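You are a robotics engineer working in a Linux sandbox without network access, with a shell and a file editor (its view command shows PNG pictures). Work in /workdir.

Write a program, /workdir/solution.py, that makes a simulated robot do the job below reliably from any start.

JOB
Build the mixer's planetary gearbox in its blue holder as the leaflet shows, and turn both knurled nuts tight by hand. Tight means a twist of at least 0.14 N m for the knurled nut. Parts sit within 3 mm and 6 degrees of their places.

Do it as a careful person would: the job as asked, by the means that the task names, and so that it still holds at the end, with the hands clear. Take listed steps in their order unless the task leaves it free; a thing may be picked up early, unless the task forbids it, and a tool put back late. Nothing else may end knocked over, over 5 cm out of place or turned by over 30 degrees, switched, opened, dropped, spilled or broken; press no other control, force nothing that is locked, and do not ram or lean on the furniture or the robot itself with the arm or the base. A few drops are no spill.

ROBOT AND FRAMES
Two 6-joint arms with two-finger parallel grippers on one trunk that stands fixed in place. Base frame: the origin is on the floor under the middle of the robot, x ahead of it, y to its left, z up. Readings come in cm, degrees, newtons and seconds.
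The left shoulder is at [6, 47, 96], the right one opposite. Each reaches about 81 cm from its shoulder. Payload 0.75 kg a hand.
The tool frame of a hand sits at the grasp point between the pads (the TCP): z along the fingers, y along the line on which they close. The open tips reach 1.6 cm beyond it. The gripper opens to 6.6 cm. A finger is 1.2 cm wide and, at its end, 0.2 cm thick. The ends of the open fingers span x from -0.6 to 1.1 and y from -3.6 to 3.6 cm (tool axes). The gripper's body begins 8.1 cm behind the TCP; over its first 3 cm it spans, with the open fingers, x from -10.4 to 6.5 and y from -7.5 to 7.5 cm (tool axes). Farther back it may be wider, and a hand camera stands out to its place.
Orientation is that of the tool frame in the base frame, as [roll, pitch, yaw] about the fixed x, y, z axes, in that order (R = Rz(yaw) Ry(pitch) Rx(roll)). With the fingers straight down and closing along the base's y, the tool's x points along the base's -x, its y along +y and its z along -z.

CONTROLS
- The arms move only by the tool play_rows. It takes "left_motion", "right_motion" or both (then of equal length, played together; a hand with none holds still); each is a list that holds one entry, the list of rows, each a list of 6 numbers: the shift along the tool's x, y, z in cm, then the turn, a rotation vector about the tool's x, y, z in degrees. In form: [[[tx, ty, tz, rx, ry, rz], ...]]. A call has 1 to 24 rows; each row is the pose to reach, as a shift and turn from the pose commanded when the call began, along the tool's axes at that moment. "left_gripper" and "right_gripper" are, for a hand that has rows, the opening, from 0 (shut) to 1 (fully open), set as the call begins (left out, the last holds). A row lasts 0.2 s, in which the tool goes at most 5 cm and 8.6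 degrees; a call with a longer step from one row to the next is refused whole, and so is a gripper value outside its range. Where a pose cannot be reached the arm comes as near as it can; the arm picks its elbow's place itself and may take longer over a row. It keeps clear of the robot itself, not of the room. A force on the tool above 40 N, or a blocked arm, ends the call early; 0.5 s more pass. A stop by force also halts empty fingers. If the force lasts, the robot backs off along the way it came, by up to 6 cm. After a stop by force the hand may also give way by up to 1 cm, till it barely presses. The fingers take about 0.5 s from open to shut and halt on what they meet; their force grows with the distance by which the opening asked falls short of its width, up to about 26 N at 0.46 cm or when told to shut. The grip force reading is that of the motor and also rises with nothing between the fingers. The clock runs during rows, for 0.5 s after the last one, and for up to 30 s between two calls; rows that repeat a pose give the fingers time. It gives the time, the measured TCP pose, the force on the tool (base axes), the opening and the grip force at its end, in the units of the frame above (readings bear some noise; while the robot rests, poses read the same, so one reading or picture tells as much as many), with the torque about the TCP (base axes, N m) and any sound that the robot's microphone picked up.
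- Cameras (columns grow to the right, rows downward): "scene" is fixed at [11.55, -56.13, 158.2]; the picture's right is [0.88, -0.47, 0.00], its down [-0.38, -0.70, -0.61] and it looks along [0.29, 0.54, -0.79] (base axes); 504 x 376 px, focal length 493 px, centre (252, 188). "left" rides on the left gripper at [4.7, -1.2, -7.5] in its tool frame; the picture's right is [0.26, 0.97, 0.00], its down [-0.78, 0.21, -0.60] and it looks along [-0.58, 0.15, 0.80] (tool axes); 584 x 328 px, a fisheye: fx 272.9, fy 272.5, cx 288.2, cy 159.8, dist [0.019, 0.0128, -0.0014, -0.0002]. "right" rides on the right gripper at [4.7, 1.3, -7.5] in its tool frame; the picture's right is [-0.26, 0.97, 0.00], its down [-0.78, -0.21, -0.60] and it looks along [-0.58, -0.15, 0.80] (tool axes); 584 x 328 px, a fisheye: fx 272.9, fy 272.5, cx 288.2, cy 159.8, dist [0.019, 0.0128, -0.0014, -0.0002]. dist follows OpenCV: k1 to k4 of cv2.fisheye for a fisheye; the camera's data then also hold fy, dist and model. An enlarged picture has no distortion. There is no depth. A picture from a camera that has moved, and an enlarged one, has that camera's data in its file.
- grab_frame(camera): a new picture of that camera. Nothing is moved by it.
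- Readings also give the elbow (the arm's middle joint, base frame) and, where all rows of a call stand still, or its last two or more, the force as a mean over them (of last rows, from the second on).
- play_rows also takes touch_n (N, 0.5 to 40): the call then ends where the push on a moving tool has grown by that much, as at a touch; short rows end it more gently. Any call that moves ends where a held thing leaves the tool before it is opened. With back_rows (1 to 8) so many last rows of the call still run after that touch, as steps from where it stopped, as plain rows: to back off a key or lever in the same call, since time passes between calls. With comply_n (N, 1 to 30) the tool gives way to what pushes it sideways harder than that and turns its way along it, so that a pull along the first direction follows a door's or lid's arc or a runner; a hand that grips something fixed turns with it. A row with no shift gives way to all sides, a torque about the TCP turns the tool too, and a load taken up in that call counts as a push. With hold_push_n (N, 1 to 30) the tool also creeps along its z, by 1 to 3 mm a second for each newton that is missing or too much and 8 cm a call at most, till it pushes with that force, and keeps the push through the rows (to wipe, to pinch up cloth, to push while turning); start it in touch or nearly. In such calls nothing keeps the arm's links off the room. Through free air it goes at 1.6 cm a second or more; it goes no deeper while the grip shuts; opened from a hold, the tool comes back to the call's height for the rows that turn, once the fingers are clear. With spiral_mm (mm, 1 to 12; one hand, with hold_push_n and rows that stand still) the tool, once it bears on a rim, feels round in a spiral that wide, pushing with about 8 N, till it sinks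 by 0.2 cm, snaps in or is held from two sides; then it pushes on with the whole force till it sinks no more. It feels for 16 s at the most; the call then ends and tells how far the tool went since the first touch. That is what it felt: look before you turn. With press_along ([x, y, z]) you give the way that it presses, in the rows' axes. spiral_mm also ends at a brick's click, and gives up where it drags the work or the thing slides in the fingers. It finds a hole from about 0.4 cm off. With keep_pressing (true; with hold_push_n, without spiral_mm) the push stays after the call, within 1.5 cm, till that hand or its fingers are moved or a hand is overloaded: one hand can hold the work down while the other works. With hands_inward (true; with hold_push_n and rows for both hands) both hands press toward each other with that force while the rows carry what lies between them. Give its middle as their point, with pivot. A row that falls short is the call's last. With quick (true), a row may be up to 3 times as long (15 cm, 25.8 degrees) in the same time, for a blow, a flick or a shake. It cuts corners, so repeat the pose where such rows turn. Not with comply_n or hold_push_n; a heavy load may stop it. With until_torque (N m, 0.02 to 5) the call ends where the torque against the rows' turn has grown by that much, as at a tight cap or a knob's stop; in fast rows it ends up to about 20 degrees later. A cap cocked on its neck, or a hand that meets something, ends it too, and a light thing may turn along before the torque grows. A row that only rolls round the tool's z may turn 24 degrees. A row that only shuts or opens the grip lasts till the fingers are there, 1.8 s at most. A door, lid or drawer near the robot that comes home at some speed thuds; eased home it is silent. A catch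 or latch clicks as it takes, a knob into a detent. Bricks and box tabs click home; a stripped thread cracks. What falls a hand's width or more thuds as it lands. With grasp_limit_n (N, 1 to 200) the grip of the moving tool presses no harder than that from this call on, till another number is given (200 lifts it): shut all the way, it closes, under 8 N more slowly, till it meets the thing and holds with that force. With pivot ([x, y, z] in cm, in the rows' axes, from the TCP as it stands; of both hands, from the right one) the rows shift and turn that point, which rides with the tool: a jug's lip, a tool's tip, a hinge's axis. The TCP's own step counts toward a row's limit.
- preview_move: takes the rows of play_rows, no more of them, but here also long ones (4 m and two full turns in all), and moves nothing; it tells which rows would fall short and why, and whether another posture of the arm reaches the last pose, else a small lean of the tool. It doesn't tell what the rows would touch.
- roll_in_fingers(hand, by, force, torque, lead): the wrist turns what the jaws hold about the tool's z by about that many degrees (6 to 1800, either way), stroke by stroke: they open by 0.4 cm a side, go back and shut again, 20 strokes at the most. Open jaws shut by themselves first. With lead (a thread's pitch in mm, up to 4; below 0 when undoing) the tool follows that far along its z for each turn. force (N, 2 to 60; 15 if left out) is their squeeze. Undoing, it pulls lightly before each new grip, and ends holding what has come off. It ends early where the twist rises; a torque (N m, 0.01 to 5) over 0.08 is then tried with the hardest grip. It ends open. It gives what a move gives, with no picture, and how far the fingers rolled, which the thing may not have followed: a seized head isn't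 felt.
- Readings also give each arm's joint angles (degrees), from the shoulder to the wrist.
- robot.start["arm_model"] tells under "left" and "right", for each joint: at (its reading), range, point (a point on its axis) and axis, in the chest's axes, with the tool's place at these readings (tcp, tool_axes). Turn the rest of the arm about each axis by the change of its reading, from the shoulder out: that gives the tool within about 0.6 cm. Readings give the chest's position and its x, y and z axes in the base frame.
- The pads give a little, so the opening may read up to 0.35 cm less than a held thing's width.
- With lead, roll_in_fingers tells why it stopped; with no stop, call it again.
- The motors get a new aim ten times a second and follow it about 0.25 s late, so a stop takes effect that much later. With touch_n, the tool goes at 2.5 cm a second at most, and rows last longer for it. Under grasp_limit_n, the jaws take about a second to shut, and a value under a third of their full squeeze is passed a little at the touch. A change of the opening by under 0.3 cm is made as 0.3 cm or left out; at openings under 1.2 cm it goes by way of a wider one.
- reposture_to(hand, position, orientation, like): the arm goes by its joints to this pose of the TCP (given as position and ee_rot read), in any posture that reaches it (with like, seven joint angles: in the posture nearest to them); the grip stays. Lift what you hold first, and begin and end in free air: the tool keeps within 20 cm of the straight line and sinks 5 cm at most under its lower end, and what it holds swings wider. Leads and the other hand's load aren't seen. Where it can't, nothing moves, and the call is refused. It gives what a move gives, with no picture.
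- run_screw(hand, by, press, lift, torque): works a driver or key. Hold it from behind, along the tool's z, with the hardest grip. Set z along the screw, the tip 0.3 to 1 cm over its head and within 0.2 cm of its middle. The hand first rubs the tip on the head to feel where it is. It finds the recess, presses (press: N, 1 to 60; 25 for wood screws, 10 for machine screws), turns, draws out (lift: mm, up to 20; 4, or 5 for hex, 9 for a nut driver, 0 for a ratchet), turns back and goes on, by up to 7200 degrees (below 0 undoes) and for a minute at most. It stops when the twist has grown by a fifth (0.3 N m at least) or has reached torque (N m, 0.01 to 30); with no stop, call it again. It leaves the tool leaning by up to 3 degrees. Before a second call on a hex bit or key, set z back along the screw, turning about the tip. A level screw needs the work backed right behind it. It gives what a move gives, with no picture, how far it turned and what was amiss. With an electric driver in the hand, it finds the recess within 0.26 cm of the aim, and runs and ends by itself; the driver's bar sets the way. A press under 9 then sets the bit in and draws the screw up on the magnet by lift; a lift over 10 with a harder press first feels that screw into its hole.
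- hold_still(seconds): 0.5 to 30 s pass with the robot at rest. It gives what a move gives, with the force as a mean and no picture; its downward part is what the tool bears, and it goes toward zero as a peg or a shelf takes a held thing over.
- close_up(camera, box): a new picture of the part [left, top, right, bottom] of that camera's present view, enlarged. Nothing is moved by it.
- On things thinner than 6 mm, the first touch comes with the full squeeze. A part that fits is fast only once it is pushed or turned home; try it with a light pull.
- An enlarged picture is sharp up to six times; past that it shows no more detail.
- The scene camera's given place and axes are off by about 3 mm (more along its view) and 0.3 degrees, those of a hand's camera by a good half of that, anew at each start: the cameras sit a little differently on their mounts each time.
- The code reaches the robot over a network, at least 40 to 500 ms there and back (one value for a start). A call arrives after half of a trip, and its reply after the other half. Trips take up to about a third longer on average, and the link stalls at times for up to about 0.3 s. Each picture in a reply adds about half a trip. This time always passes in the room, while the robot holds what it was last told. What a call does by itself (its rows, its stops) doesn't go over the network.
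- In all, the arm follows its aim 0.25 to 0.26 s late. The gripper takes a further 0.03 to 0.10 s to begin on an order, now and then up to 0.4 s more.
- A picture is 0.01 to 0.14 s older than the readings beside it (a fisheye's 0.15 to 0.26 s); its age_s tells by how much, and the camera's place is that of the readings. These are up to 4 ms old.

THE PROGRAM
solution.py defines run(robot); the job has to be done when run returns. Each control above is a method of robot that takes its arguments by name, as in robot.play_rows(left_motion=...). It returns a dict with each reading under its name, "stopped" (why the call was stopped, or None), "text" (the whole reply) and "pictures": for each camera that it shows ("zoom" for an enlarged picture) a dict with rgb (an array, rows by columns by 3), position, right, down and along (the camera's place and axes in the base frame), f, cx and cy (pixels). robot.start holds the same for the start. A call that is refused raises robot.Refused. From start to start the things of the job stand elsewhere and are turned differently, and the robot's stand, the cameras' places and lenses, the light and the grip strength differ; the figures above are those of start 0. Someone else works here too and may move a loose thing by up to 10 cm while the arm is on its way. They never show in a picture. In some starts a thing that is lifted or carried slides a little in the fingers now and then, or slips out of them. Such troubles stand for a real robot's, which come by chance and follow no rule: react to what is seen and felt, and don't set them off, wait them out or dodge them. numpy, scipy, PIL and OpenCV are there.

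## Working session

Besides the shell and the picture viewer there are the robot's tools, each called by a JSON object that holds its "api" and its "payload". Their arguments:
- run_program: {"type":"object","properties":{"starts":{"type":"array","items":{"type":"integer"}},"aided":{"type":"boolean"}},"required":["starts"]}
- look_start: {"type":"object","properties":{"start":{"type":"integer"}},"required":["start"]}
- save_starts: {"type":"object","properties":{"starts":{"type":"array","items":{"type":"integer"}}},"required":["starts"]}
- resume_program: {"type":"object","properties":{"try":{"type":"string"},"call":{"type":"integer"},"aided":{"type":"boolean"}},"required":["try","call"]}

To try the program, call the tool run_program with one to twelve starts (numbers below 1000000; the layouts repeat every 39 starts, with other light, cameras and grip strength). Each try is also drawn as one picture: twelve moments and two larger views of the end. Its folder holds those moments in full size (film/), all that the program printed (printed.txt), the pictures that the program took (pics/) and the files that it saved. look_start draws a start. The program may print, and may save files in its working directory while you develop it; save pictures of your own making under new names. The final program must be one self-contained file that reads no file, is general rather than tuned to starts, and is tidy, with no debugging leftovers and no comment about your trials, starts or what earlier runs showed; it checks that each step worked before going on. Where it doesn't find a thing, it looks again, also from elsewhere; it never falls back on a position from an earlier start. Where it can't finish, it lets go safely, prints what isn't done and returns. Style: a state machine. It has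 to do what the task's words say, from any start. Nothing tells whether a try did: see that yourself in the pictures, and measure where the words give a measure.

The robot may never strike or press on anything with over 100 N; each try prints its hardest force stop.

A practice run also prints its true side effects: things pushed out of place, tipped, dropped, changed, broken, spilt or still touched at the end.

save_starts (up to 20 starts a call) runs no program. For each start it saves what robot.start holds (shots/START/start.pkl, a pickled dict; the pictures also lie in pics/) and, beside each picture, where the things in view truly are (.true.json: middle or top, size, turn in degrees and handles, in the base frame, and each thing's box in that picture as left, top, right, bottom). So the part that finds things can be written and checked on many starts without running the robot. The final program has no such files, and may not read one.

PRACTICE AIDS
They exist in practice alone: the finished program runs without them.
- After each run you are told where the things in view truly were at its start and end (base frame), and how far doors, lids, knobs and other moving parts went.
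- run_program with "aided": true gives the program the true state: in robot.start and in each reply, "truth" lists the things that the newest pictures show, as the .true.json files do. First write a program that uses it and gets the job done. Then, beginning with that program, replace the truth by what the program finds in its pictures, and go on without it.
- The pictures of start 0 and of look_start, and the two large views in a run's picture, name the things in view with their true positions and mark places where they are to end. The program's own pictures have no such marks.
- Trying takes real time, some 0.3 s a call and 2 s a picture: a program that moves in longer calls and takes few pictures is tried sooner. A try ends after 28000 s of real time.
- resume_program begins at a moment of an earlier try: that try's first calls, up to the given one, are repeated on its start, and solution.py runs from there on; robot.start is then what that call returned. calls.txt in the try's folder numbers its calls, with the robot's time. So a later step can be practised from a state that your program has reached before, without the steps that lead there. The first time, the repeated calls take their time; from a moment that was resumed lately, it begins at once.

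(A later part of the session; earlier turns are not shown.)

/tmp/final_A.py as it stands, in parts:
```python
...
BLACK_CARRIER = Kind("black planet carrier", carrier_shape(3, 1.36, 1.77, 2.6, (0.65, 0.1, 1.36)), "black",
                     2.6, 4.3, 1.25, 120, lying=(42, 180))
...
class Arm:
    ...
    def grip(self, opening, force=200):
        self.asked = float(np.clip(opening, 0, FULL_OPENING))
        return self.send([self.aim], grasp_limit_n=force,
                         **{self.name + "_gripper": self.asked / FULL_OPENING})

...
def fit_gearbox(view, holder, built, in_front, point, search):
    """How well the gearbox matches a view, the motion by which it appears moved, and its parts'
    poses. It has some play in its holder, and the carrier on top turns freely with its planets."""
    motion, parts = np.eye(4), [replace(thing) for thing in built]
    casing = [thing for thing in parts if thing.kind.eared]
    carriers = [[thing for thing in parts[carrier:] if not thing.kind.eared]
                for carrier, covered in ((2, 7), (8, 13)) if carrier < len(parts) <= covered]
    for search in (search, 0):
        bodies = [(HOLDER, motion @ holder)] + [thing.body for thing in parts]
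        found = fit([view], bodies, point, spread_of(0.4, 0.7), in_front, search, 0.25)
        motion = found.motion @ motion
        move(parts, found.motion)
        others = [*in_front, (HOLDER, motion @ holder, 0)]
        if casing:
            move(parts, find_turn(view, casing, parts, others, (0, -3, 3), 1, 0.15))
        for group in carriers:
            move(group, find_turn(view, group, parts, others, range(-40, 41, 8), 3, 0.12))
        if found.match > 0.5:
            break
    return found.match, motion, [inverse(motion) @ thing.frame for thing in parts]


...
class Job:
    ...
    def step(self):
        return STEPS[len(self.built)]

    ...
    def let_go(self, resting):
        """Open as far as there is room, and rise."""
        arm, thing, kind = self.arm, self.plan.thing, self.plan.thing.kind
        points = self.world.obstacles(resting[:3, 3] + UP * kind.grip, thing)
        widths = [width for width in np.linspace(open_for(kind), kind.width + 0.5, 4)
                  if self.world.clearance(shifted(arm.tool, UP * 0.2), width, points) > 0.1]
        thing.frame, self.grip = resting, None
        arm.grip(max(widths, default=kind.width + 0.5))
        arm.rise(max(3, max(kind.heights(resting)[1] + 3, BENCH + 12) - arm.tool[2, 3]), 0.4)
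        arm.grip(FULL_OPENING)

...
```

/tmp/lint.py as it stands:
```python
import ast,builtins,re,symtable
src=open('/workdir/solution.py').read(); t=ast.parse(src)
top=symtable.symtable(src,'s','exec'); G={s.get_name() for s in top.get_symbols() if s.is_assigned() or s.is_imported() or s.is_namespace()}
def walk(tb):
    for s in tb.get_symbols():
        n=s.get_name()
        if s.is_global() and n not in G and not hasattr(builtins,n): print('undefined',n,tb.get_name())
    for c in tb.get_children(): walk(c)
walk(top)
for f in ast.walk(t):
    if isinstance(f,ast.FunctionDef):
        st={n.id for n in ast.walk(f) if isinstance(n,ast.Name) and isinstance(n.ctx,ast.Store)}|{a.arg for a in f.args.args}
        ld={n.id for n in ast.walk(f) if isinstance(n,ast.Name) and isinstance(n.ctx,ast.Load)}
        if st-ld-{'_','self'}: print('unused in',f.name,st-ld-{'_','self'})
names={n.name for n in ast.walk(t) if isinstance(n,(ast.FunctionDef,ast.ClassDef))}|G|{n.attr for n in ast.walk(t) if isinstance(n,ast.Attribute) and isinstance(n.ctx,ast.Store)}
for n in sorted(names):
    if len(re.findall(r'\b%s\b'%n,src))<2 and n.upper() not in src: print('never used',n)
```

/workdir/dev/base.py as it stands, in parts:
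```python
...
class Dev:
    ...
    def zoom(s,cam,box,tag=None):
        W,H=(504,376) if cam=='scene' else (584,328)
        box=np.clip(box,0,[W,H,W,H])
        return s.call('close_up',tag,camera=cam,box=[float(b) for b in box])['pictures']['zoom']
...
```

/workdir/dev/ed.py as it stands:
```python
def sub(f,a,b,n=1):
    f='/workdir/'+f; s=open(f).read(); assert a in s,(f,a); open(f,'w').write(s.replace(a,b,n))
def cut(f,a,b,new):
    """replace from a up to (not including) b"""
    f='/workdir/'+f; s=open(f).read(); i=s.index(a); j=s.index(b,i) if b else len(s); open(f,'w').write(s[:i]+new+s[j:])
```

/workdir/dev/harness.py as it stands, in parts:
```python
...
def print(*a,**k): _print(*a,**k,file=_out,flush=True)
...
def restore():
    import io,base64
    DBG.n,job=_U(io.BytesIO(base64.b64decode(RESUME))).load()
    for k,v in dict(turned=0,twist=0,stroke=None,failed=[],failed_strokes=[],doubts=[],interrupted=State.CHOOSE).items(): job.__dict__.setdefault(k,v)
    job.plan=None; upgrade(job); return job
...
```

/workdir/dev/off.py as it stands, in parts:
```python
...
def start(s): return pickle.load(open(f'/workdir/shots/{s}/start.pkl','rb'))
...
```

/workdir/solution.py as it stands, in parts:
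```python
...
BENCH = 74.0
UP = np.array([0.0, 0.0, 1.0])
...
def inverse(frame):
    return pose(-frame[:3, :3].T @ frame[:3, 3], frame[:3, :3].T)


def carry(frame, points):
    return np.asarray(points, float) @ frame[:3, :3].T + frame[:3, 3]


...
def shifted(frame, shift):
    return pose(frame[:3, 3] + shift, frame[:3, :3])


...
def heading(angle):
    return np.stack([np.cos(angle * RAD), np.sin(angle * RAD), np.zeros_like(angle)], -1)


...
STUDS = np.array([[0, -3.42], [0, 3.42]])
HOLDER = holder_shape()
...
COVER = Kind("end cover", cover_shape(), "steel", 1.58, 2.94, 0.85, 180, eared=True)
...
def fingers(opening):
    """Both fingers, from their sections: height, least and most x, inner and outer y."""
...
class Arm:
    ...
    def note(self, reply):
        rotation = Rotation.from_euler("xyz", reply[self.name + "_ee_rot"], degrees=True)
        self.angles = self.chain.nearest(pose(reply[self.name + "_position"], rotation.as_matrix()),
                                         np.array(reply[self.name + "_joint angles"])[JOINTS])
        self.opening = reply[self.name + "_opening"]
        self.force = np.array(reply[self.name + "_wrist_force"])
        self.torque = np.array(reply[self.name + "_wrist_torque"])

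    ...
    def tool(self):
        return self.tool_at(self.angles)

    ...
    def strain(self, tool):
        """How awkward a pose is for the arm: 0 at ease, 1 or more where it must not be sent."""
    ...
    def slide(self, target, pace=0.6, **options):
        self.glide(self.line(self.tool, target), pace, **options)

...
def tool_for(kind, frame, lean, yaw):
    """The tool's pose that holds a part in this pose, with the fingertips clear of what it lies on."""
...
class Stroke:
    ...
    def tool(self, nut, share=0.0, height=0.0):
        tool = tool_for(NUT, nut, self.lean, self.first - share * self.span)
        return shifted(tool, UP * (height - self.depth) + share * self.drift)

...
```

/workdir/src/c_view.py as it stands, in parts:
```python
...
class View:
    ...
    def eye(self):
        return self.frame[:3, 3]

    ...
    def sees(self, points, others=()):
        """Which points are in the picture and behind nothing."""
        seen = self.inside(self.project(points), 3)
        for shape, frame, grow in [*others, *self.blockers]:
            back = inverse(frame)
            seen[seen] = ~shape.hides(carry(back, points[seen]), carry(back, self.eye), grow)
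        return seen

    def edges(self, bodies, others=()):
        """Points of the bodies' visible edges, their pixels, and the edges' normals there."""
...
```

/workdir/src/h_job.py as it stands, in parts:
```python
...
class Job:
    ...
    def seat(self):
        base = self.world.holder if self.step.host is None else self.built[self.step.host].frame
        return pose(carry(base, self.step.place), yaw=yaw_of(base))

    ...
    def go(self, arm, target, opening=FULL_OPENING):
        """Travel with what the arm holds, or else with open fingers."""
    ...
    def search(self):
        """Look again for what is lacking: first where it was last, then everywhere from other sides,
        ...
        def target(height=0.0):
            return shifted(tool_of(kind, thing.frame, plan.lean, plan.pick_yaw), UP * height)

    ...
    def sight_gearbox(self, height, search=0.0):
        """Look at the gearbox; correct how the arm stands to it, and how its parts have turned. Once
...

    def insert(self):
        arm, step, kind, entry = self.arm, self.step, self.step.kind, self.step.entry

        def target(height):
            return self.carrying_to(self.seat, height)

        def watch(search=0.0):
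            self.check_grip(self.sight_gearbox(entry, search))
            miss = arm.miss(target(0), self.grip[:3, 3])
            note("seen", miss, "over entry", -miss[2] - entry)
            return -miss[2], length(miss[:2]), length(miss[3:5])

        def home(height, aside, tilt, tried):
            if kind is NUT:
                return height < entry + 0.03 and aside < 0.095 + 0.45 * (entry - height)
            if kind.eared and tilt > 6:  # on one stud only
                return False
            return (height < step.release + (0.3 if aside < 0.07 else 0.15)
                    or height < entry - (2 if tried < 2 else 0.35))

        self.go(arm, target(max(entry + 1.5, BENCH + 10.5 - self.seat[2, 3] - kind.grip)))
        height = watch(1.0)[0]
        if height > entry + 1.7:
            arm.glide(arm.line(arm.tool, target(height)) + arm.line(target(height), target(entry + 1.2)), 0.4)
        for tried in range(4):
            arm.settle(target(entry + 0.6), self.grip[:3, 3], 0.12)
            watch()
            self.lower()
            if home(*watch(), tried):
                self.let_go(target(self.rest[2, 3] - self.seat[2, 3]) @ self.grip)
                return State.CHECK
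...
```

```bash
cd /workdir; sed -n 137,172p src/c_view.py; python3 - <<'P'
exec(open('dev/ed.py').read())
sub('src/h_job.py','''    def insert(self):
''','''    def peep(self, over):
        """The held cover hides the gearbox under it. Look first from where the camera gets past it."""
        arm, cover = self.arm, self.plan.thing.kind.shape
        bodies = [(HOLDER, self.world.holder)] + [thing.body for thing in self.built]

        def in_sight(tool):
            arm.lens.frame = tool @ arm.mount
            in_front = [(cover, tool @ self.grip, 0.08), (fingers(round(arm.opening, 1)), tool, 0.06)]
            return len(arm.lens.edges(bodies, in_front)[1]) * (arm.strain(tool) < 1)

        places = [shifted(over, 4 * heading(way)) for way in range(90, 271, 30)]
        note("peep", in_sight(over), [in_sight(tool) for tool in places])
        self.go(arm, max([over, *places], key=in_sight))
        self.sight_gearbox(0, 1.0)
        arm.slide(over, 0.4)

    def insert(self):
''')
sub('src/h_job.py','''        self.go(arm, target(max(entry + 1.5, BENCH + 10.5 - self.seat[2, 3] - kind.grip)))
        height = watch(1.0)[0]
''','''        if kind is COVER:
            self.peep(target(entry + 1.5))
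        else:
            self.go(arm, target(max(entry + 1.5, BENCH + 10.5 - self.seat[2, 3] - kind.grip)))
        height = watch(0.0 if kind is COVER else 1.0)[0]
''')
P
./mk harness n0 t1; cat > /tmp/pp.py <<'P'
import os,types,glob,base64,re,time
os.chdir('/tmp'); exec(open('/workdir/solution.py').read())
for d in sorted(glob.glob('/workdir/runs/059_*')):
    txt=open(d+'/notes.txt',errors='ignore').read()
    m=re.search(r'(\d+): == end cover (\w+) (\S+) (\S+) (\S+)',txt)
    f=[f for f in glob.glob(d+'/state_*') if int(f[-8:-4])<=int(m[1])]; RESUME=base64.b64encode(open(max(f),'rb').read())
    job=restore(); arm=job.arms[m[2]=='right']; arm.opening=2.9; arm.correction=np.eye(4)
    over=shifted(tool_for(COVER,job.seat,float(m[3]),float(m[5])),UP*4.35); grip=inverse(over)@shifted(job.seat,UP*4.35)
    bodies=[(HOLDER,job.world.holder)]+[t.body for t in job.built]
    def n(tool):
        arm.lens.frame=tool@arm.mount
        fr=[(COVER.shape,tool@grip,.08),(fingers(2.9),tool,.06)]
        px=arm.lens.edges(bodies,fr)[1]
        st=carry(job.built[0].frame,np.array([(*a,8.7) for a in STUDS]))
        return '%d/%d%s'%(len(px),arm.lens.sees(st,fr).sum(),'!'*(arm.strain(tool)>=1))
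    t=time.time(); _print(d[-7:],len(job.built),m[2],m[3],m[5],'over',n(over),[n(shifted(over,4*heading(w))) for w in range(90,271,30)],arm.lens.blockers,'%.2f'%(time.time()-t))
P
python3 /tmp/pp.py
```

```text
        """The square of the picture that shows what lies round a point."""
        half = np.clip(radius * self.scale(point), self.size[0] / 12, self.size[1] / 2)
        middle = np.clip(self.project(point), half, self.size - half)
        return [*(middle - half).tolist(), *(middle + half).tolist()]

    def sample(self, pixels, image=None):
        pixels = np.asarray(pixels, np.float32)
        return cv2.remap(self.smooth if image is None else image, pixels[..., 0], pixels[..., 1],
                         cv2.INTER_LINEAR, borderMode=cv2.BORDER_REPLICATE)

    def sees(self, points, others=()):
        """Which points are in the picture and behind nothing."""
        seen = self.inside(self.project(points), 3)
        for shape, frame, grow in [*others, *self.blockers]:
            back = inverse(frame)
            seen[seen] = ~shape.hides(carry(back, points[seen]), carry(back, self.eye), grow)
        return seen

    def edges(self, bodies, others=()):
        """Points of the bodies' visible edges, their pixels, and the edges' normals there."""
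        points, tangents = [], []
        for shape, frame in bodies:
            local, along = shape.edges(carry(inverse(frame), self.eye))
            points.append(carry(frame, local))
            tangents.append(along @ frame[:3, :3].T)
        points, tangents = np.vstack(points), np.vstack(tangents)
        seen = self.sees(points, [(*body, -0.012) for body in bodies] + list(others))
        seen &= np.abs((unit(points - self.eye) * tangents).sum(1)) < 0.97
        points, tangents = points[seen], tangents[seen]
        pixels = self.project(points)
        along = unit(self.project(points + 0.01 * tangents) - pixels)
        return points, pixels, along[:, ::-1] * (1, -1)

    def steps_across(self, pixels, normals, reach):
        """Where the colour steps along each normal within so many pixels, and how clearly."""
        offsets = np.arange(-reach - 2.0, reach + 2.5)
Traceback (most recent call last):
  File "/tmp/pp.py", line 16, in <module>
    t=time.time(); _print(d[-7:],len(job.built),m[2],m[3],m[5],'over',n(over),[n(shifted(over,4*heading(w))) for w in range(90,271,30)],arm.lens.blockers,'%.2f'%(time.time()-t))
                                                                      ~^^^^^^
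  File "/tmp/pp.py", line 15, in n
    return '%d/%d%s'%(len(px),arm.lens.sees(st,fr).sum(),'!'*(arm.strain(tool)>=1))
                                                         ~~~^^~~~~~~~~~~~~~~~~~~~~
TypeError: can't multiply sequence by non-int of type 'numpy.bool'
```

```bash
cd /workdir; sed -i "s/'!'\*(arm.strain(tool)>=1)/'!'*int(arm.strain(tool)>=1)/" /tmp/pp.py; python3 /tmp/pp.py; grep -n "^def heading" -A4 src/a_geom.py; grep -n "def ferry" -A32 src/f_world.py
```

```text
start28 14 left -30 150 over 58/0 ['344/2', '498/1', '651/2', '835/2', '580/2', '175/0', '21/0!'] [] 0.32
start29 14 left -25 160 over 63/0 ['336/2', '577/1', '707/2', '787/2', '747/2', '533/1', '110/0'] [] 0.31
start30 14 left -40 70 over 92/0 ['349/1', '536/1', '277/1', '202/1', '354/1', '567/1', '546/1!'] [] 0.31
start31 14 left -10 200 over 246/0 ['221/0', '736/1', '992/2', '781/1', '602/1', '519/0', '701/1'] [] 0.28
start32 14 left -15 150 over 73/0 ['610/1', '854/1', '766/2', '728/2', '818/2', '729/1', '219/0!'] [] 0.31
start33 14 left -15 290 over 81/0 ['442/0', '486/0', '679/1', '780/0', '553/1', '168/0', '92/1'] [] 0.29
start34 14 left -10 0 over 274/0 ['552/1', '838/1', '916/2', '674/1', '681/1', '857/1', '797/1'] [] 0.28
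start99 14 left -30 330 over 65/0 ['295/2', '535/1', '678/2', '777/2', '578/2', '254/0', '20/0!'] [] 0.31
121:def heading(angle):
122-    return np.stack([np.cos(angle * RAD), np.sin(angle * RAD), np.zeros_like(angle)], -1)
123-
124-
125-def length(vector):
485:def ferry(world, arm, target, thing, grip):
486-    """Carry a part to a pose, gently and no higher than need be, so that it has not far to fall."""
487-    kind, relief = thing.kind, world.relief(thing)
488-    load = np.vstack([fingers(kind.width).skin[::3], PALM.skin[::7], carry(grip, kind.shape.skin[::3])])
489-    way = way_over(arm, target, world.foot, BENCH + 4.5 + kind.grip)
490-    path = np.vstack([arm.angles, way])
491-    for _ in range(2):
492-        tools = np.array([arm.tool_at(angles) for angles in path])
493-        loads, places = [carry(tool, load) for tool in tools], tools[:, :2, 3]
494-        lacks = np.array([(relief[world.cell_of(points)] - points[:, 2]).max() for points in loads])
495-        ramp = (lacks - length(places[:, None] - places)).max(1).clip(0)
496-        path[:, SHOULDER] -= ramp / length(places - arm.chain.shoulder[:2]) / RAD
497-    arm.glide([*path, way[-1]], 0.7)
498-
499-
500-def viewpoint(arm, point, lean, yaw, distance):
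501-    """The tool's pose from which its camera sees a point just ahead of the fingertips."""
502-    rotation = about_z(yaw) @ about_y(-lean) @ DOWN
503-    eye = arm.mount[:3, 3]
504-    return pose(point - rotation @ (eye + unit(np.array([1.0, 0, 1.6]) - eye) * distance), rotation)
505-
506-
507-def bearing(arm, point):
508-    way = point - arm.chain.shoulder
509-    return math.atan2(way[1], way[0]) / RAD
510-
511-
512-def find_viewpoint(world, arm, point, distance, lean, turned):
513-    """The viewpoint nearest to the wished lean and turn from the arm's own line, or None."""
514-    choices = sorted(itertools.product(LEANS, range(-90, 91, 10)),
515-                     key=lambda choice: math.hypot(choice[0] - lean, (choice[1] - turned) / 2))
516-    points = world.obstacles(point)
517-    for lean, turned in choices:
```

```bash
cd /workdir; cat > /tmp/lg.py <<'P'
import pickle,glob,re
for d in sorted(glob.glob('runs/05[79]_*')):
    txt=open(d+'/notes.txt',errors='ignore').read()
    m=re.search(r'(\d+): == black planet carrier (\w+) (\S+)',txt); e=re.search(r'(\d+): T 9 ',txt)
    if not e: continue
    L=pickle.load(open(d+'/log.pkl','rb')); a=m[2]
    ops=[(x['n'],round(x['args'][a+'_gripper']*6.6,2),x['r'][a+'_opening'],x['r'][a+'_finger_force']) for x in L if 'args' in x and int(m[1])<x['n']<=int(e[1]) and a+'_gripper' in x['args']]
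    seen=re.findall(r'seen \[([^\]]*)\]',txt[m.start():e.start()])[-1].split()[2]
    print(d[5:],m[3],'height',-float(seen),ops[-3:])
P
python3 /tmp/lg.py; sed -n 330,343p src/h_job.py
```

```text
057_start20 -10 height 0.01 [(499, 0.0, 4.19, 31.1), (529, 5.9, 5.86, 0.1), (532, 6.6, 6.58, 0.1)]
057_start22 -25 height 0.03 [(553, 0.0, 4.17, 32.6), (586, 5.9, 5.87, 0.1), (589, 6.6, 6.57, 0.0)]
057_start23 -45 height -0.02 [(447, 0.0, 4.19, 22.1), (471, 5.9, 5.88, 0.0), (474, 6.6, 6.58, 0.0)]
057_start24 -35 height 0.21 [(504, 0.0, 4.19, 32.8), (524, 5.9, 5.89, 0.0), (527, 6.6, 6.58, 0.1)]
057_start25 -10 height 0.23 [(507, 0.0, 4.16, 32.6), (529, 5.9, 5.87, 0.0), (532, 6.6, 6.58, 0.0)]
057_start27 -20 height 0.17 [(517, 0.0, 4.18, 29.4), (538, 5.9, 5.87, 0.0), (541, 6.6, 6.58, 0.1)]
059_start28 -15 height 0.04 [(439, 0.0, 4.14, 31.2), (463, 5.9, 5.95, 0.1), (466, 6.6, 6.59, 0.0)]
059_start29 -40 height 0.01 [(556, 0.0, 4.17, 32.8), (577, 5.9, 5.87, 0.1), (580, 6.6, 6.56, 0.0)]
059_start30 -10 height 0.2 [(472, 0.0, 4.17, 31.0), (493, 5.9, 5.89, 0.1), (496, 6.6, 6.55, 0.2)]
059_start31 -35 height 0.12 [(487, 0.0, 4.17, 31.2), (507, 5.9, 5.87, 0.0), (510, 6.6, 6.57, 0.0)]
059_start32 -15 height 0.21 [(484, 0.0, 4.18, 23.0), (504, 5.9, 5.88, 0.1), (507, 6.6, 6.58, 0.0)]
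059_start33 -15 height 0.01 [(539, 0.0, 4.16, 32.7), (563, 5.9, 5.88, 0.1), (566, 6.6, 6.58, 0.1)]
059_start34 -25 height 0.04 [(494, 0.0, 4.18, 22.2), (518, 5.9, 5.9, 0.1), (521, 6.6, 6.6, 0.1)]
059_start99 -30 height 0.0 [(603, 0.0, 4.17, 31.2), (632, 5.17, 4.45, 0.0), (635, 6.6, 6.55, 0.1)]
    def pick(self):
        plan = self.plan
        arm, thing, kind = plan.arm, plan.thing, plan.thing.kind
        target = self.reach(tool_for, open_for(kind))
        arm.settle(target(0.06), within=0.1, under=0.1)
        arm.grip(0, 12)
        arm.grip(0)
        note("opening", arm.opening, arm.miss(target(), PINCH))
        if not arm.holds(kind):
            raise Trouble(f"the fingers did not shut on the {kind.name}")
        self.grip = squared(inverse(arm.tool) @ thing.frame, kind)
        arm.rise(5, 0.5)
        self.check_grip(self.look_at_held())
        return State.INSERT if plan.fits else State.SET_DOWN
```

```bash
cd /workdir; python3 - <<'P'
exec(open('dev/ed.py').read())
sub('src/h_job.py','''        arm.grip(max(widths, default=kind.width + 0.5))
''','''        width = max(widths, default=kind.width + 0.5)
        arm.grip(width)
        for _ in range(2):
            if kind is BLACK_CARRIER and arm.opening < width - 0.15:
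                arm.grip(0)  # the fingertips are caught inside the tall ring, and would lift it
                arm.slide(shifted(arm.tool, UP * 0.35), 0.15)
                arm.grip(width)
''')
sub('src/g_see.py','''    return found.match, motion, [inverse(motion)''','''    return found.match * min(1, found.count / 100), motion, [inverse(motion)''')
P
./mk harness n0 t1; cat > /tmp/pq.py <<'P'
import os,types,glob,base64,re
os.chdir('/tmp'); exec(open('/workdir/solution.py').read())
d='/workdir/runs/059_start29'; RESUME=base64.b64encode(open(d+'/state_0803.pkl','rb').read())
job=restore(); arm=job.arm=job.arms[0]; arm.opening=2.9
thing=[t for t in job.world.things if t.kind is COVER][0]; job.plan=types.SimpleNamespace(thing=thing)
over=shifted(tool_for(COVER,job.seat,-25,160),UP*4.35); job.grip=inverse(over)@shifted(job.seat,UP*4.35)
job.go=lambda a,t:_print('go',(t-over)[:3,3]); job.sight_gearbox=lambda *a:_print('sight',a); arm.slide=lambda t,p:_print('slide',(t-over)[:3,3])
job.peep(over)
RESUME=base64.b64encode(open(sorted(glob.glob(d+'/state_*'))[8],'rb').read())
job=restore(); arm=job.arm=job.arms[1]; _print(job.step.kind.name)
thing=[t for t in job.world.things if t.kind is BLACK_CARRIER][0]; job.plan=types.SimpleNamespace(thing=thing)
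seq=iter([4.45,4.2,5.88,6.6])
def g(o,f=200): arm.opening=next(seq); _print('grip',o,arm.opening)
arm.grip=g; arm.slide=lambda t,p:_print('slide',(t-arm.tool)[:3,3],p); job.let_go(job.seat)
P
python3 /tmp/pq.py; grep -a -h "gearbox" runs/059_*/notes.txt | awk '$2=="gearbox" && $4<130{n++} $2=="gearbox"{m++} END{print n,m}'; for d in runs/059_*; do awk '/: == /{k=$3" "$4} $2=="gearbox" && $4<130{print k}' $d/notes.txt; done | sort | uniq -c; ./mk; python3 /tmp/lint.py; diff /tmp/final_A.py solution.py
```

```text
go [-4.  0.  0.]
sight (0, 1.0)
slide [0. 0. 0.]
black planet carrier
grip 5.9 4.45
grip 0 4.2
slide [0.   0.   0.35] 0.15
grip 5.9 5.88
slide [0.  0.  1.2] 0.15
slide [0. 0. 3.] 0.4
grip 6.6 6.6
40 806
     15 end cover
     18 housing left
      6 housing right
      1 knurled nut
1700c1700
<     return found.match, motion, [inverse(motion) @ thing.frame for thing in parts]
---
>     return found.match * min(1, found.count / 100), motion, [inverse(motion) @ thing.frame for thing in parts]
2373a2374,2388
>     def peep(self, over):
>         """The held cover hides the gearbox under it. Look first from where the camera gets past it."""
>         arm, cover = self.arm, self.plan.thing.kind.shape
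>         bodies = [(HOLDER, self.world.holder)] + [thing.body for thing in self.built]
> 
>         def in_sight(tool):
>             arm.lens.frame = tool @ arm.mount
>             in_front = [(cover, tool @ self.grip, 0.08), (fingers(round(arm.opening, 1)), tool, 0.06)]
>             return len(arm.lens.edges(bodies, in_front)[1]) * (arm.strain(tool) < 1)
> 
>         places = [shifted(over, 4 * heading(way)) for way in range(90, 271, 30)]
>         self.go(arm, max([over, *places], key=in_sight))
>         self.sight_gearbox(0, 1.0)
>         arm.slide(over, 0.4)
> 
2393,2394c2408,2412
<         self.go(arm, target(max(entry + 1.5, BENCH + 10.5 - self.seat[2, 3] - kind.grip)))
<         height = watch(1.0)[0]
---
>         if kind is COVER:
>             self.peep(target(entry + 1.5))
>         else:
>             self.go(arm, target(max(entry + 1.5, BENCH + 10.5 - self.seat[2, 3] - kind.grip)))
>         height = watch(0.0 if kind is COVER else 1.0)[0]
2416c2434,2440
<         arm.grip(max(widths, default=kind.width + 0.5))
---
>         width = max(widths, default=kind.width + 0.5)
>         arm.grip(width)
>         for _ in range(2):
>             if kind is BLACK_CARRIER and arm.opening < width - 0.15:
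>                 arm.grip(0)  # the fingertips are caught inside the tall ring, and would lift it
>                 arm.slide(shifted(arm.tool, UP * 0.35), 0.15)
>                 arm.grip(width)
```

```bash
cd /workdir; for d in runs/05[79]_*; do awk '/: == /{k=$3} $2=="gearbox" && $4<100 && k!="end"{printf "%s:%s/%s ", k,$3,$4}' $d/notes.txt; done; echo; python3 - <<'P'
exec(open('dev/ed.py').read())
sub('src/g_see.py','found.match * min(1, found.count / 100), motion,','found.match * min(1, found.count / 50), motion,')
P
./mk; python3 /tmp/lint.py; cp solution.py /tmp/final_B.py
```

```text
housing:0.90/84 housing:0.71/93 housing:0.97/25 housing:0.70/55 housing:0.67/88 housing:0.79/33 housing:0.79/54 housing:0.67/81 knurled:0.89/97 housing:0.81/32 housing:0.77/55 housing:0.64/84 housing:0.79/45 housing:0.67/85 housing:0.85/42 housing:0.77/64 housing:0.83/27 housing:0.73/59 housing:0.62/84 housing:0.90/35 housing:0.75/77 housing:0.77/31 housing:0.80/59 housing:0.63/79 housing:0.80/41 housing:0.74/74 housing:0.73/84 housing:0.76/86 housing:0.76/95 housing:0.69/48 housing:0.67/73 housing:0.74/96 housing:0.70/49 housing:0.67/71 housing:0.73/93 housing:0.73/98 housing:0.96/23 housing:0.78/52 housing:0.70/83 
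```

```bash
cd /workdir; python3 - <<'P'
exec(open('dev/ed.py').read())
sub('src/g_see.py','    return found.match * min(1, found.count / 50), motion,','    seen = min(1, found.count / (100 if built else 20))  # a few edges may match by chance\n    return found.match * seen, motion,')
P
./mk; python3 /tmp/lint.py; grep -n "def fit_gearbox" -A22 solution.py | tail -8; cp solution.py /tmp/final_B.py
```

```text
1696-        for group in carriers:
1697-            move(group, find_turn(view, group, parts, others, range(-40, 41, 8), 3, 0.12))
1698-        if found.match > 0.5:
1699-            break
1700-    seen = min(1, found.count / (100 if built else 20))  # a few edges may match by chance
1701-    return found.match * seen, motion, [inverse(motion) @ thing.frame for thing in parts]
1702-
1703-
```

{"api": "run_program", "payload": {"starts": [230,244,196]}}

```text
start 230: the program ran to its end; ended at 2848 s after 1505 calls; force stops 0; side effects: none; picture: runs/064_start230/film.png
truly, at the start (base frame, cm): gearbox housing middle [36.7, 12.4, 77.8], turned 168.0 degrees; large ball bearing middle [40.2, 0.3, 74.4], turned 176.0 degrees; output carrier middle [56.8, -30.9, 77.0], turned 38.0 degrees; black planet carrier middle [54.5, -18.0, 77.3], turned -91.0 degrees; motor pinion middle [46.0, -14.3, 75.9], turned 78.0 degrees; steel planet gear middle [38.5, -9.0, 74.6], turned 51.0 degrees; steel planet gear middle [38.6, -25.5, 74.6], turned 106.0 degrees; steel planet gear middle [33.0, -14.2, 74.6], turned -176.0 degrees; steel planet gear middle [35.9, -20.2, 74.6], turned -147.0 degrees; bronze planet gear middle [39.8, -4.0, 74.5], turned -80.0 degrees; bronze planet gear middle [42.5, -10.6, 74.5], turned -106.0 degrees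; bronze planet gear middle [44.9, -22.2, 74.5], turned -40.0 degrees; tall black ring gear middle [33.2, 26.5, 75.0], turned -16.0 degrees; short bronze ring gear middle [44.3, 28.4, 74.7], turned -137.0 degrees; gearbox end cover middle [51.9, 12.6, 74.8], turned 83.0 degrees; small ball bearing middle [45.4, 15.5, 74.4], turned 4.0 degrees
truly, at the end (base frame, cm): gearbox housing middle [50.1, 0.5, 80.2], turned -92.0 degrees; large ball bearing middle [50.1, 0.6, 78.5], turned -160.0 degrees; output carrier middle [50.1, 0.6, 77.8], turned -176.0 degrees; black planet carrier middle [50.0, 0.6, 80.9], turned 17.0 degrees; motor pinion middle [50.1, 0.5, 83.3], turned -146.0 degrees; steel planet gear middle [51.6, 0.7, 80.3], turned 33.0 degrees; steel planet gear middle [48.6, 0.5, 80.3], turned -51.0 degrees; steel planet gear middle [50.0, 2.1, 80.3], turned 67.0 degrees; steel planet gear middle [50.2, -0.9, 80.3], turned 97.0 degrees; bronze planet gear middle [49.6, -0.9, 81.9], turned -69.0 degrees; bronze planet gear middle [48.9, 1.6, 81.9], turned 19.0 degrees; bronze planet gear middle [51.4, 1.0, 81.9], turned -161.0 degrees; tall black ring gear middle [50.1, 0.5, 80.0], turned 87.0 degrees; short bronze ring gear middle [50.1, 0.5, 81.7], turned 88.0 degrees; gearbox end cover middle [50.1, 0.5, 83.2], turned 87.0 degrees; small ball bearing middle [50.1, 0.5, 83.7], turned 109.0 degrees
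tighten: the nut has shown a twist of only 0.17 N m so far
The gearbox is built and its nuts are tight.

start 244: the program ran to its end; ended at 2994 s after 1761 calls; force stops 1, the hardest at 40 N; side effects: none; picture: runs/064_start244/film.png
truly, at the start (base frame, cm): gearbox housing middle [39.7, 8.2, 77.8], turned -90.0 degrees; large ball bearing middle [40.6, -2.3, 74.4], turned 86.0 degrees; output carrier middle [55.5, 10.6, 77.0], turned 0.0 degrees; black planet carrier middle [60.5, -21.9, 77.3], turned -87.0 degrees; motor pinion middle [44.3, -6.1, 75.9], turned -168.0 degrees; steel planet gear middle [40.1, -11.5, 74.6], turned 136.0 degrees; steel planet gear middle [38.5, -16.7, 74.6], turned 98.0 degrees; steel planet gear middle [40.4, -31.5, 74.6], turned -113.0 degrees; steel planet gear middle [43.5, -38.2, 74.6], turned 154.0 degrees; bronze planet gear middle [48.4, -9.2, 74.5], turned -159.0 degrees; bronze planet gear middle [53.8, -19.2, 74.5], turned -86.0 degrees; bronze planet gear middle [55.1, -26.2, 74.5], turned -93.0 degrees; tall black ring gear middle [41.5, 21.1, 75.0], turned 33.0 degrees; short bronze ring gear middle [52.2, 23.8, 74.7], turned -74.0 degrees; gearbox end cover middle [69.8, 23.6, 74.8], turned -119.0 degrees; small ball bearing middle [45.3, -15.9, 74.4], turned 37.0 degrees
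truly, at the end (base frame, cm): gearbox housing middle [55.1, -4.5, 80.2], turned -92.0 degrees; large ball bearing middle [55.1, -4.5, 78.5], turned 169.0 degrees; output carrier middle [55.1, -4.5, 77.8], turned 8.0 degrees; black planet carrier middle [55.1, -4.6, 80.9], turned -5.0 degrees; motor pinion middle [55.1, -4.5, 83.3], turned -119.0 degrees; steel planet gear middle [54.9, -3.0, 80.3], turned -144.0 degrees; steel planet gear middle [53.6, -4.7, 80.3], turned -98.0 degrees; steel planet gear middle [56.5, -4.3, 80.3], turned 107.0 degrees; steel planet gear middle [55.3, -6.0, 80.3], turned -1.0 degrees; bronze planet gear middle [54.5, -3.2, 81.9], turned -74.0 degrees; bronze planet gear middle [56.6, -4.7, 81.9], turned 0.0 degrees; bronze planet gear middle [54.3, -5.8, 81.9], turned 43.0 degrees; tall black ring gear middle [55.1, -4.5, 80.0], turned -92.0 degrees; short bronze ring gear middle [55.1, -4.5, 81.7], turned 88.0 degrees; gearbox end cover middle [55.1, -4.4, 83.2], turned -92.0 degrees; small ball bearing middle [55.1, -4.5, 83.7], turned 125.0 degrees
pick: the output carrier is not where it was
pick: stopped in row 10 (right hand): the force on the tool passed its limit at 40 N (the readings are from after the stop); the commanded pose is now the measured one
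The gearbox is built and its nuts are tight.

start 196: the program ran to its end; ended at 2710 s after 1525 calls; force stops 0; side effects: none; picture: runs/064_start196/film.png
truly, at the start (base frame, cm): gearbox housing middle [35.1, 2.9, 77.8], turned -102.0 degrees; large ball bearing middle [44.6, 24.9, 74.4], turned -133.0 degrees; output carrier middle [37.1, -40.6, 77.0], turned 153.0 degrees; black planet carrier middle [48.2, -28.5, 77.3], turned -90.0 degrees; motor pinion middle [51.2, -4.5, 75.9], turned 167.0 degrees; steel planet gear middle [29.9, -7.3, 74.6], turned -117.0 degrees; steel planet gear middle [36.8, -24.3, 74.6], turned 77.0 degrees; steel planet gear middle [39.8, -32.7, 74.6], turned -87.0 degrees; steel planet gear middle [26.6, -16.4, 74.6], turned -68.0 degrees; bronze planet gear middle [36.6, -7.6, 74.5], turned 61.0 degrees; bronze planet gear middle [34.7, -11.9, 74.5], turned -2.0 degrees; bronze planet gear middle [43.7, -13.8, 74.5], turned 20.0 degrees; tall black ring gear middle [32.6, 23.1, 75.0], turned -164.0 degrees; short bronze ring gear middle [40.2, 13.7, 74.7], turned -173.0 degrees; gearbox end cover middle [53.7, 24.8, 74.8], turned 125.0 degrees; small ball bearing middle [58.0, -35.4, 74.4], turned 52.0 degrees
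truly, at the end (base frame, cm): gearbox housing middle [45.1, -4.4, 80.2], turned -92.0 degrees; large ball bearing middle [45.1, -4.4, 78.5], turned -27.0 degrees; output carrier middle [45.1, -4.5, 77.8], turned 12.0 degrees; motor pinion middle [45.1, -4.4, 83.3], turned 158.0 degrees; steel planet gear middle [46.6, -4.2, 80.3], turned -86.0 degrees; steel planet gear middle [43.7, -4.8, 80.3], turned -129.0 degrees; steel planet gear middle [45.4, -5.9, 80.3], turned 154.0 degrees; steel planet gear middle [44.9, -3.0, 80.3], turned 167.0 degrees; bronze planet gear middle [44.8, -3.0, 81.9], turned -134.0 degrees; bronze planet gear middle [44.1, -5.6, 81.9], turned -91.0 degrees; bronze planet gear middle [46.6, -4.9, 81.9], turned 20.0 degrees; tall black ring gear middle [45.1, -4.4, 80.0], turned -93.0 degrees; short bronze ring gear middle [45.1, -4.4, 81.7], turned -93.0 degrees; gearbox end cover middle [45.1, -4.4, 83.2], turned 87.0 degrees; small ball bearing middle [45.1, -4.4, 83.7], turned 125.0 degrees; knurled nut middle [45.0, -7.8, 84.2], turned -7.0 degrees
pick: the steel planet is not where it was
The gearbox is built and its nuts are tight.
```

```bash
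cd /workdir; cmp solution.py runs/064_start230/solution.py && echo same; python3 - <<'P'
import glob,os,cv2,numpy as np
ims=[]
for d in ('064_start230','064_start244','064_start196','063_start36','063_start37','063_start210'):
    fs=sorted((int(os.path.basename(f).split('_')[0]),f) for f in glob.glob('runs/%s/pics/*zoom.png'%d))
    im=cv2.resize(cv2.imread(fs[-2][1]),(420,420)); cv2.putText(im,d,(4,20),0,.7,(0,255,255),2); ims.append(im)
cv2.imwrite('/tmp/end.png',np.vstack([np.hstack(ims[:3]),np.hstack(ims[3:])]))
P
```

```text
same
```

View /tmp/end.png

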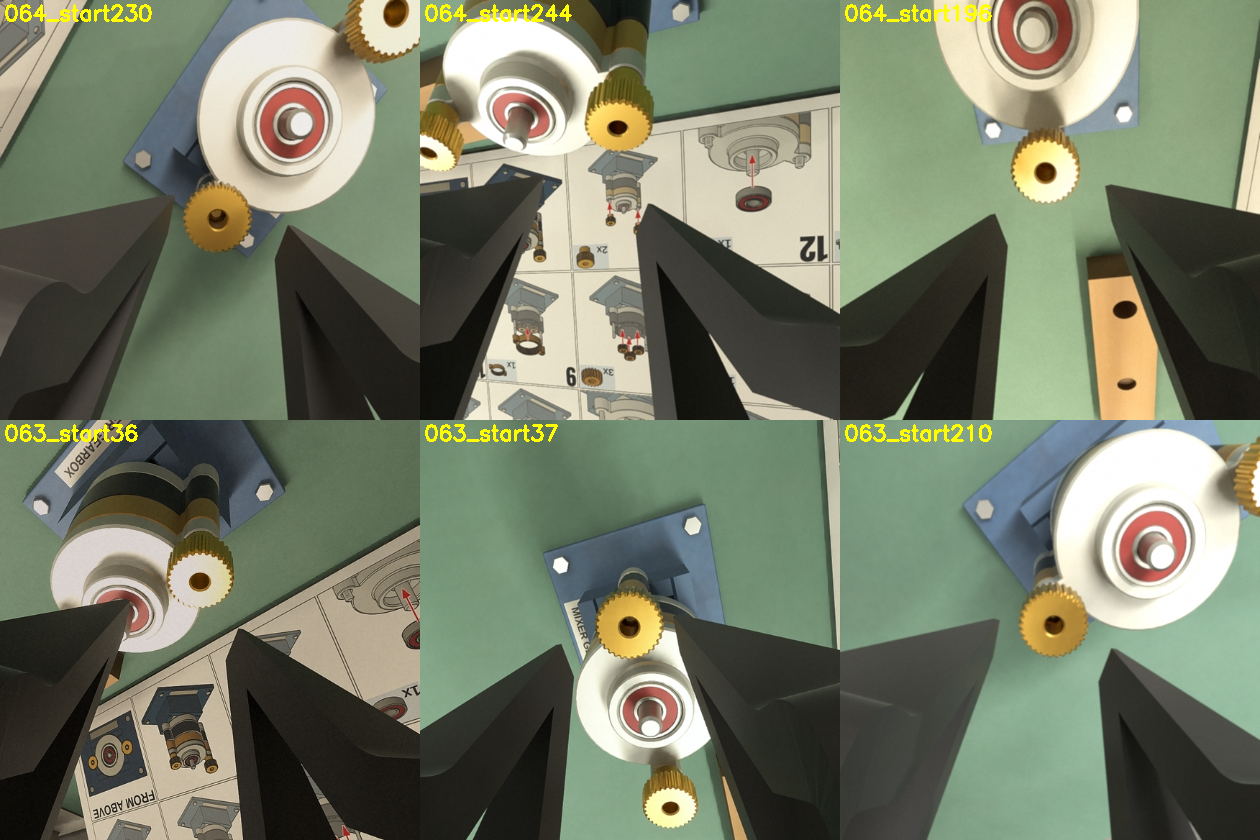

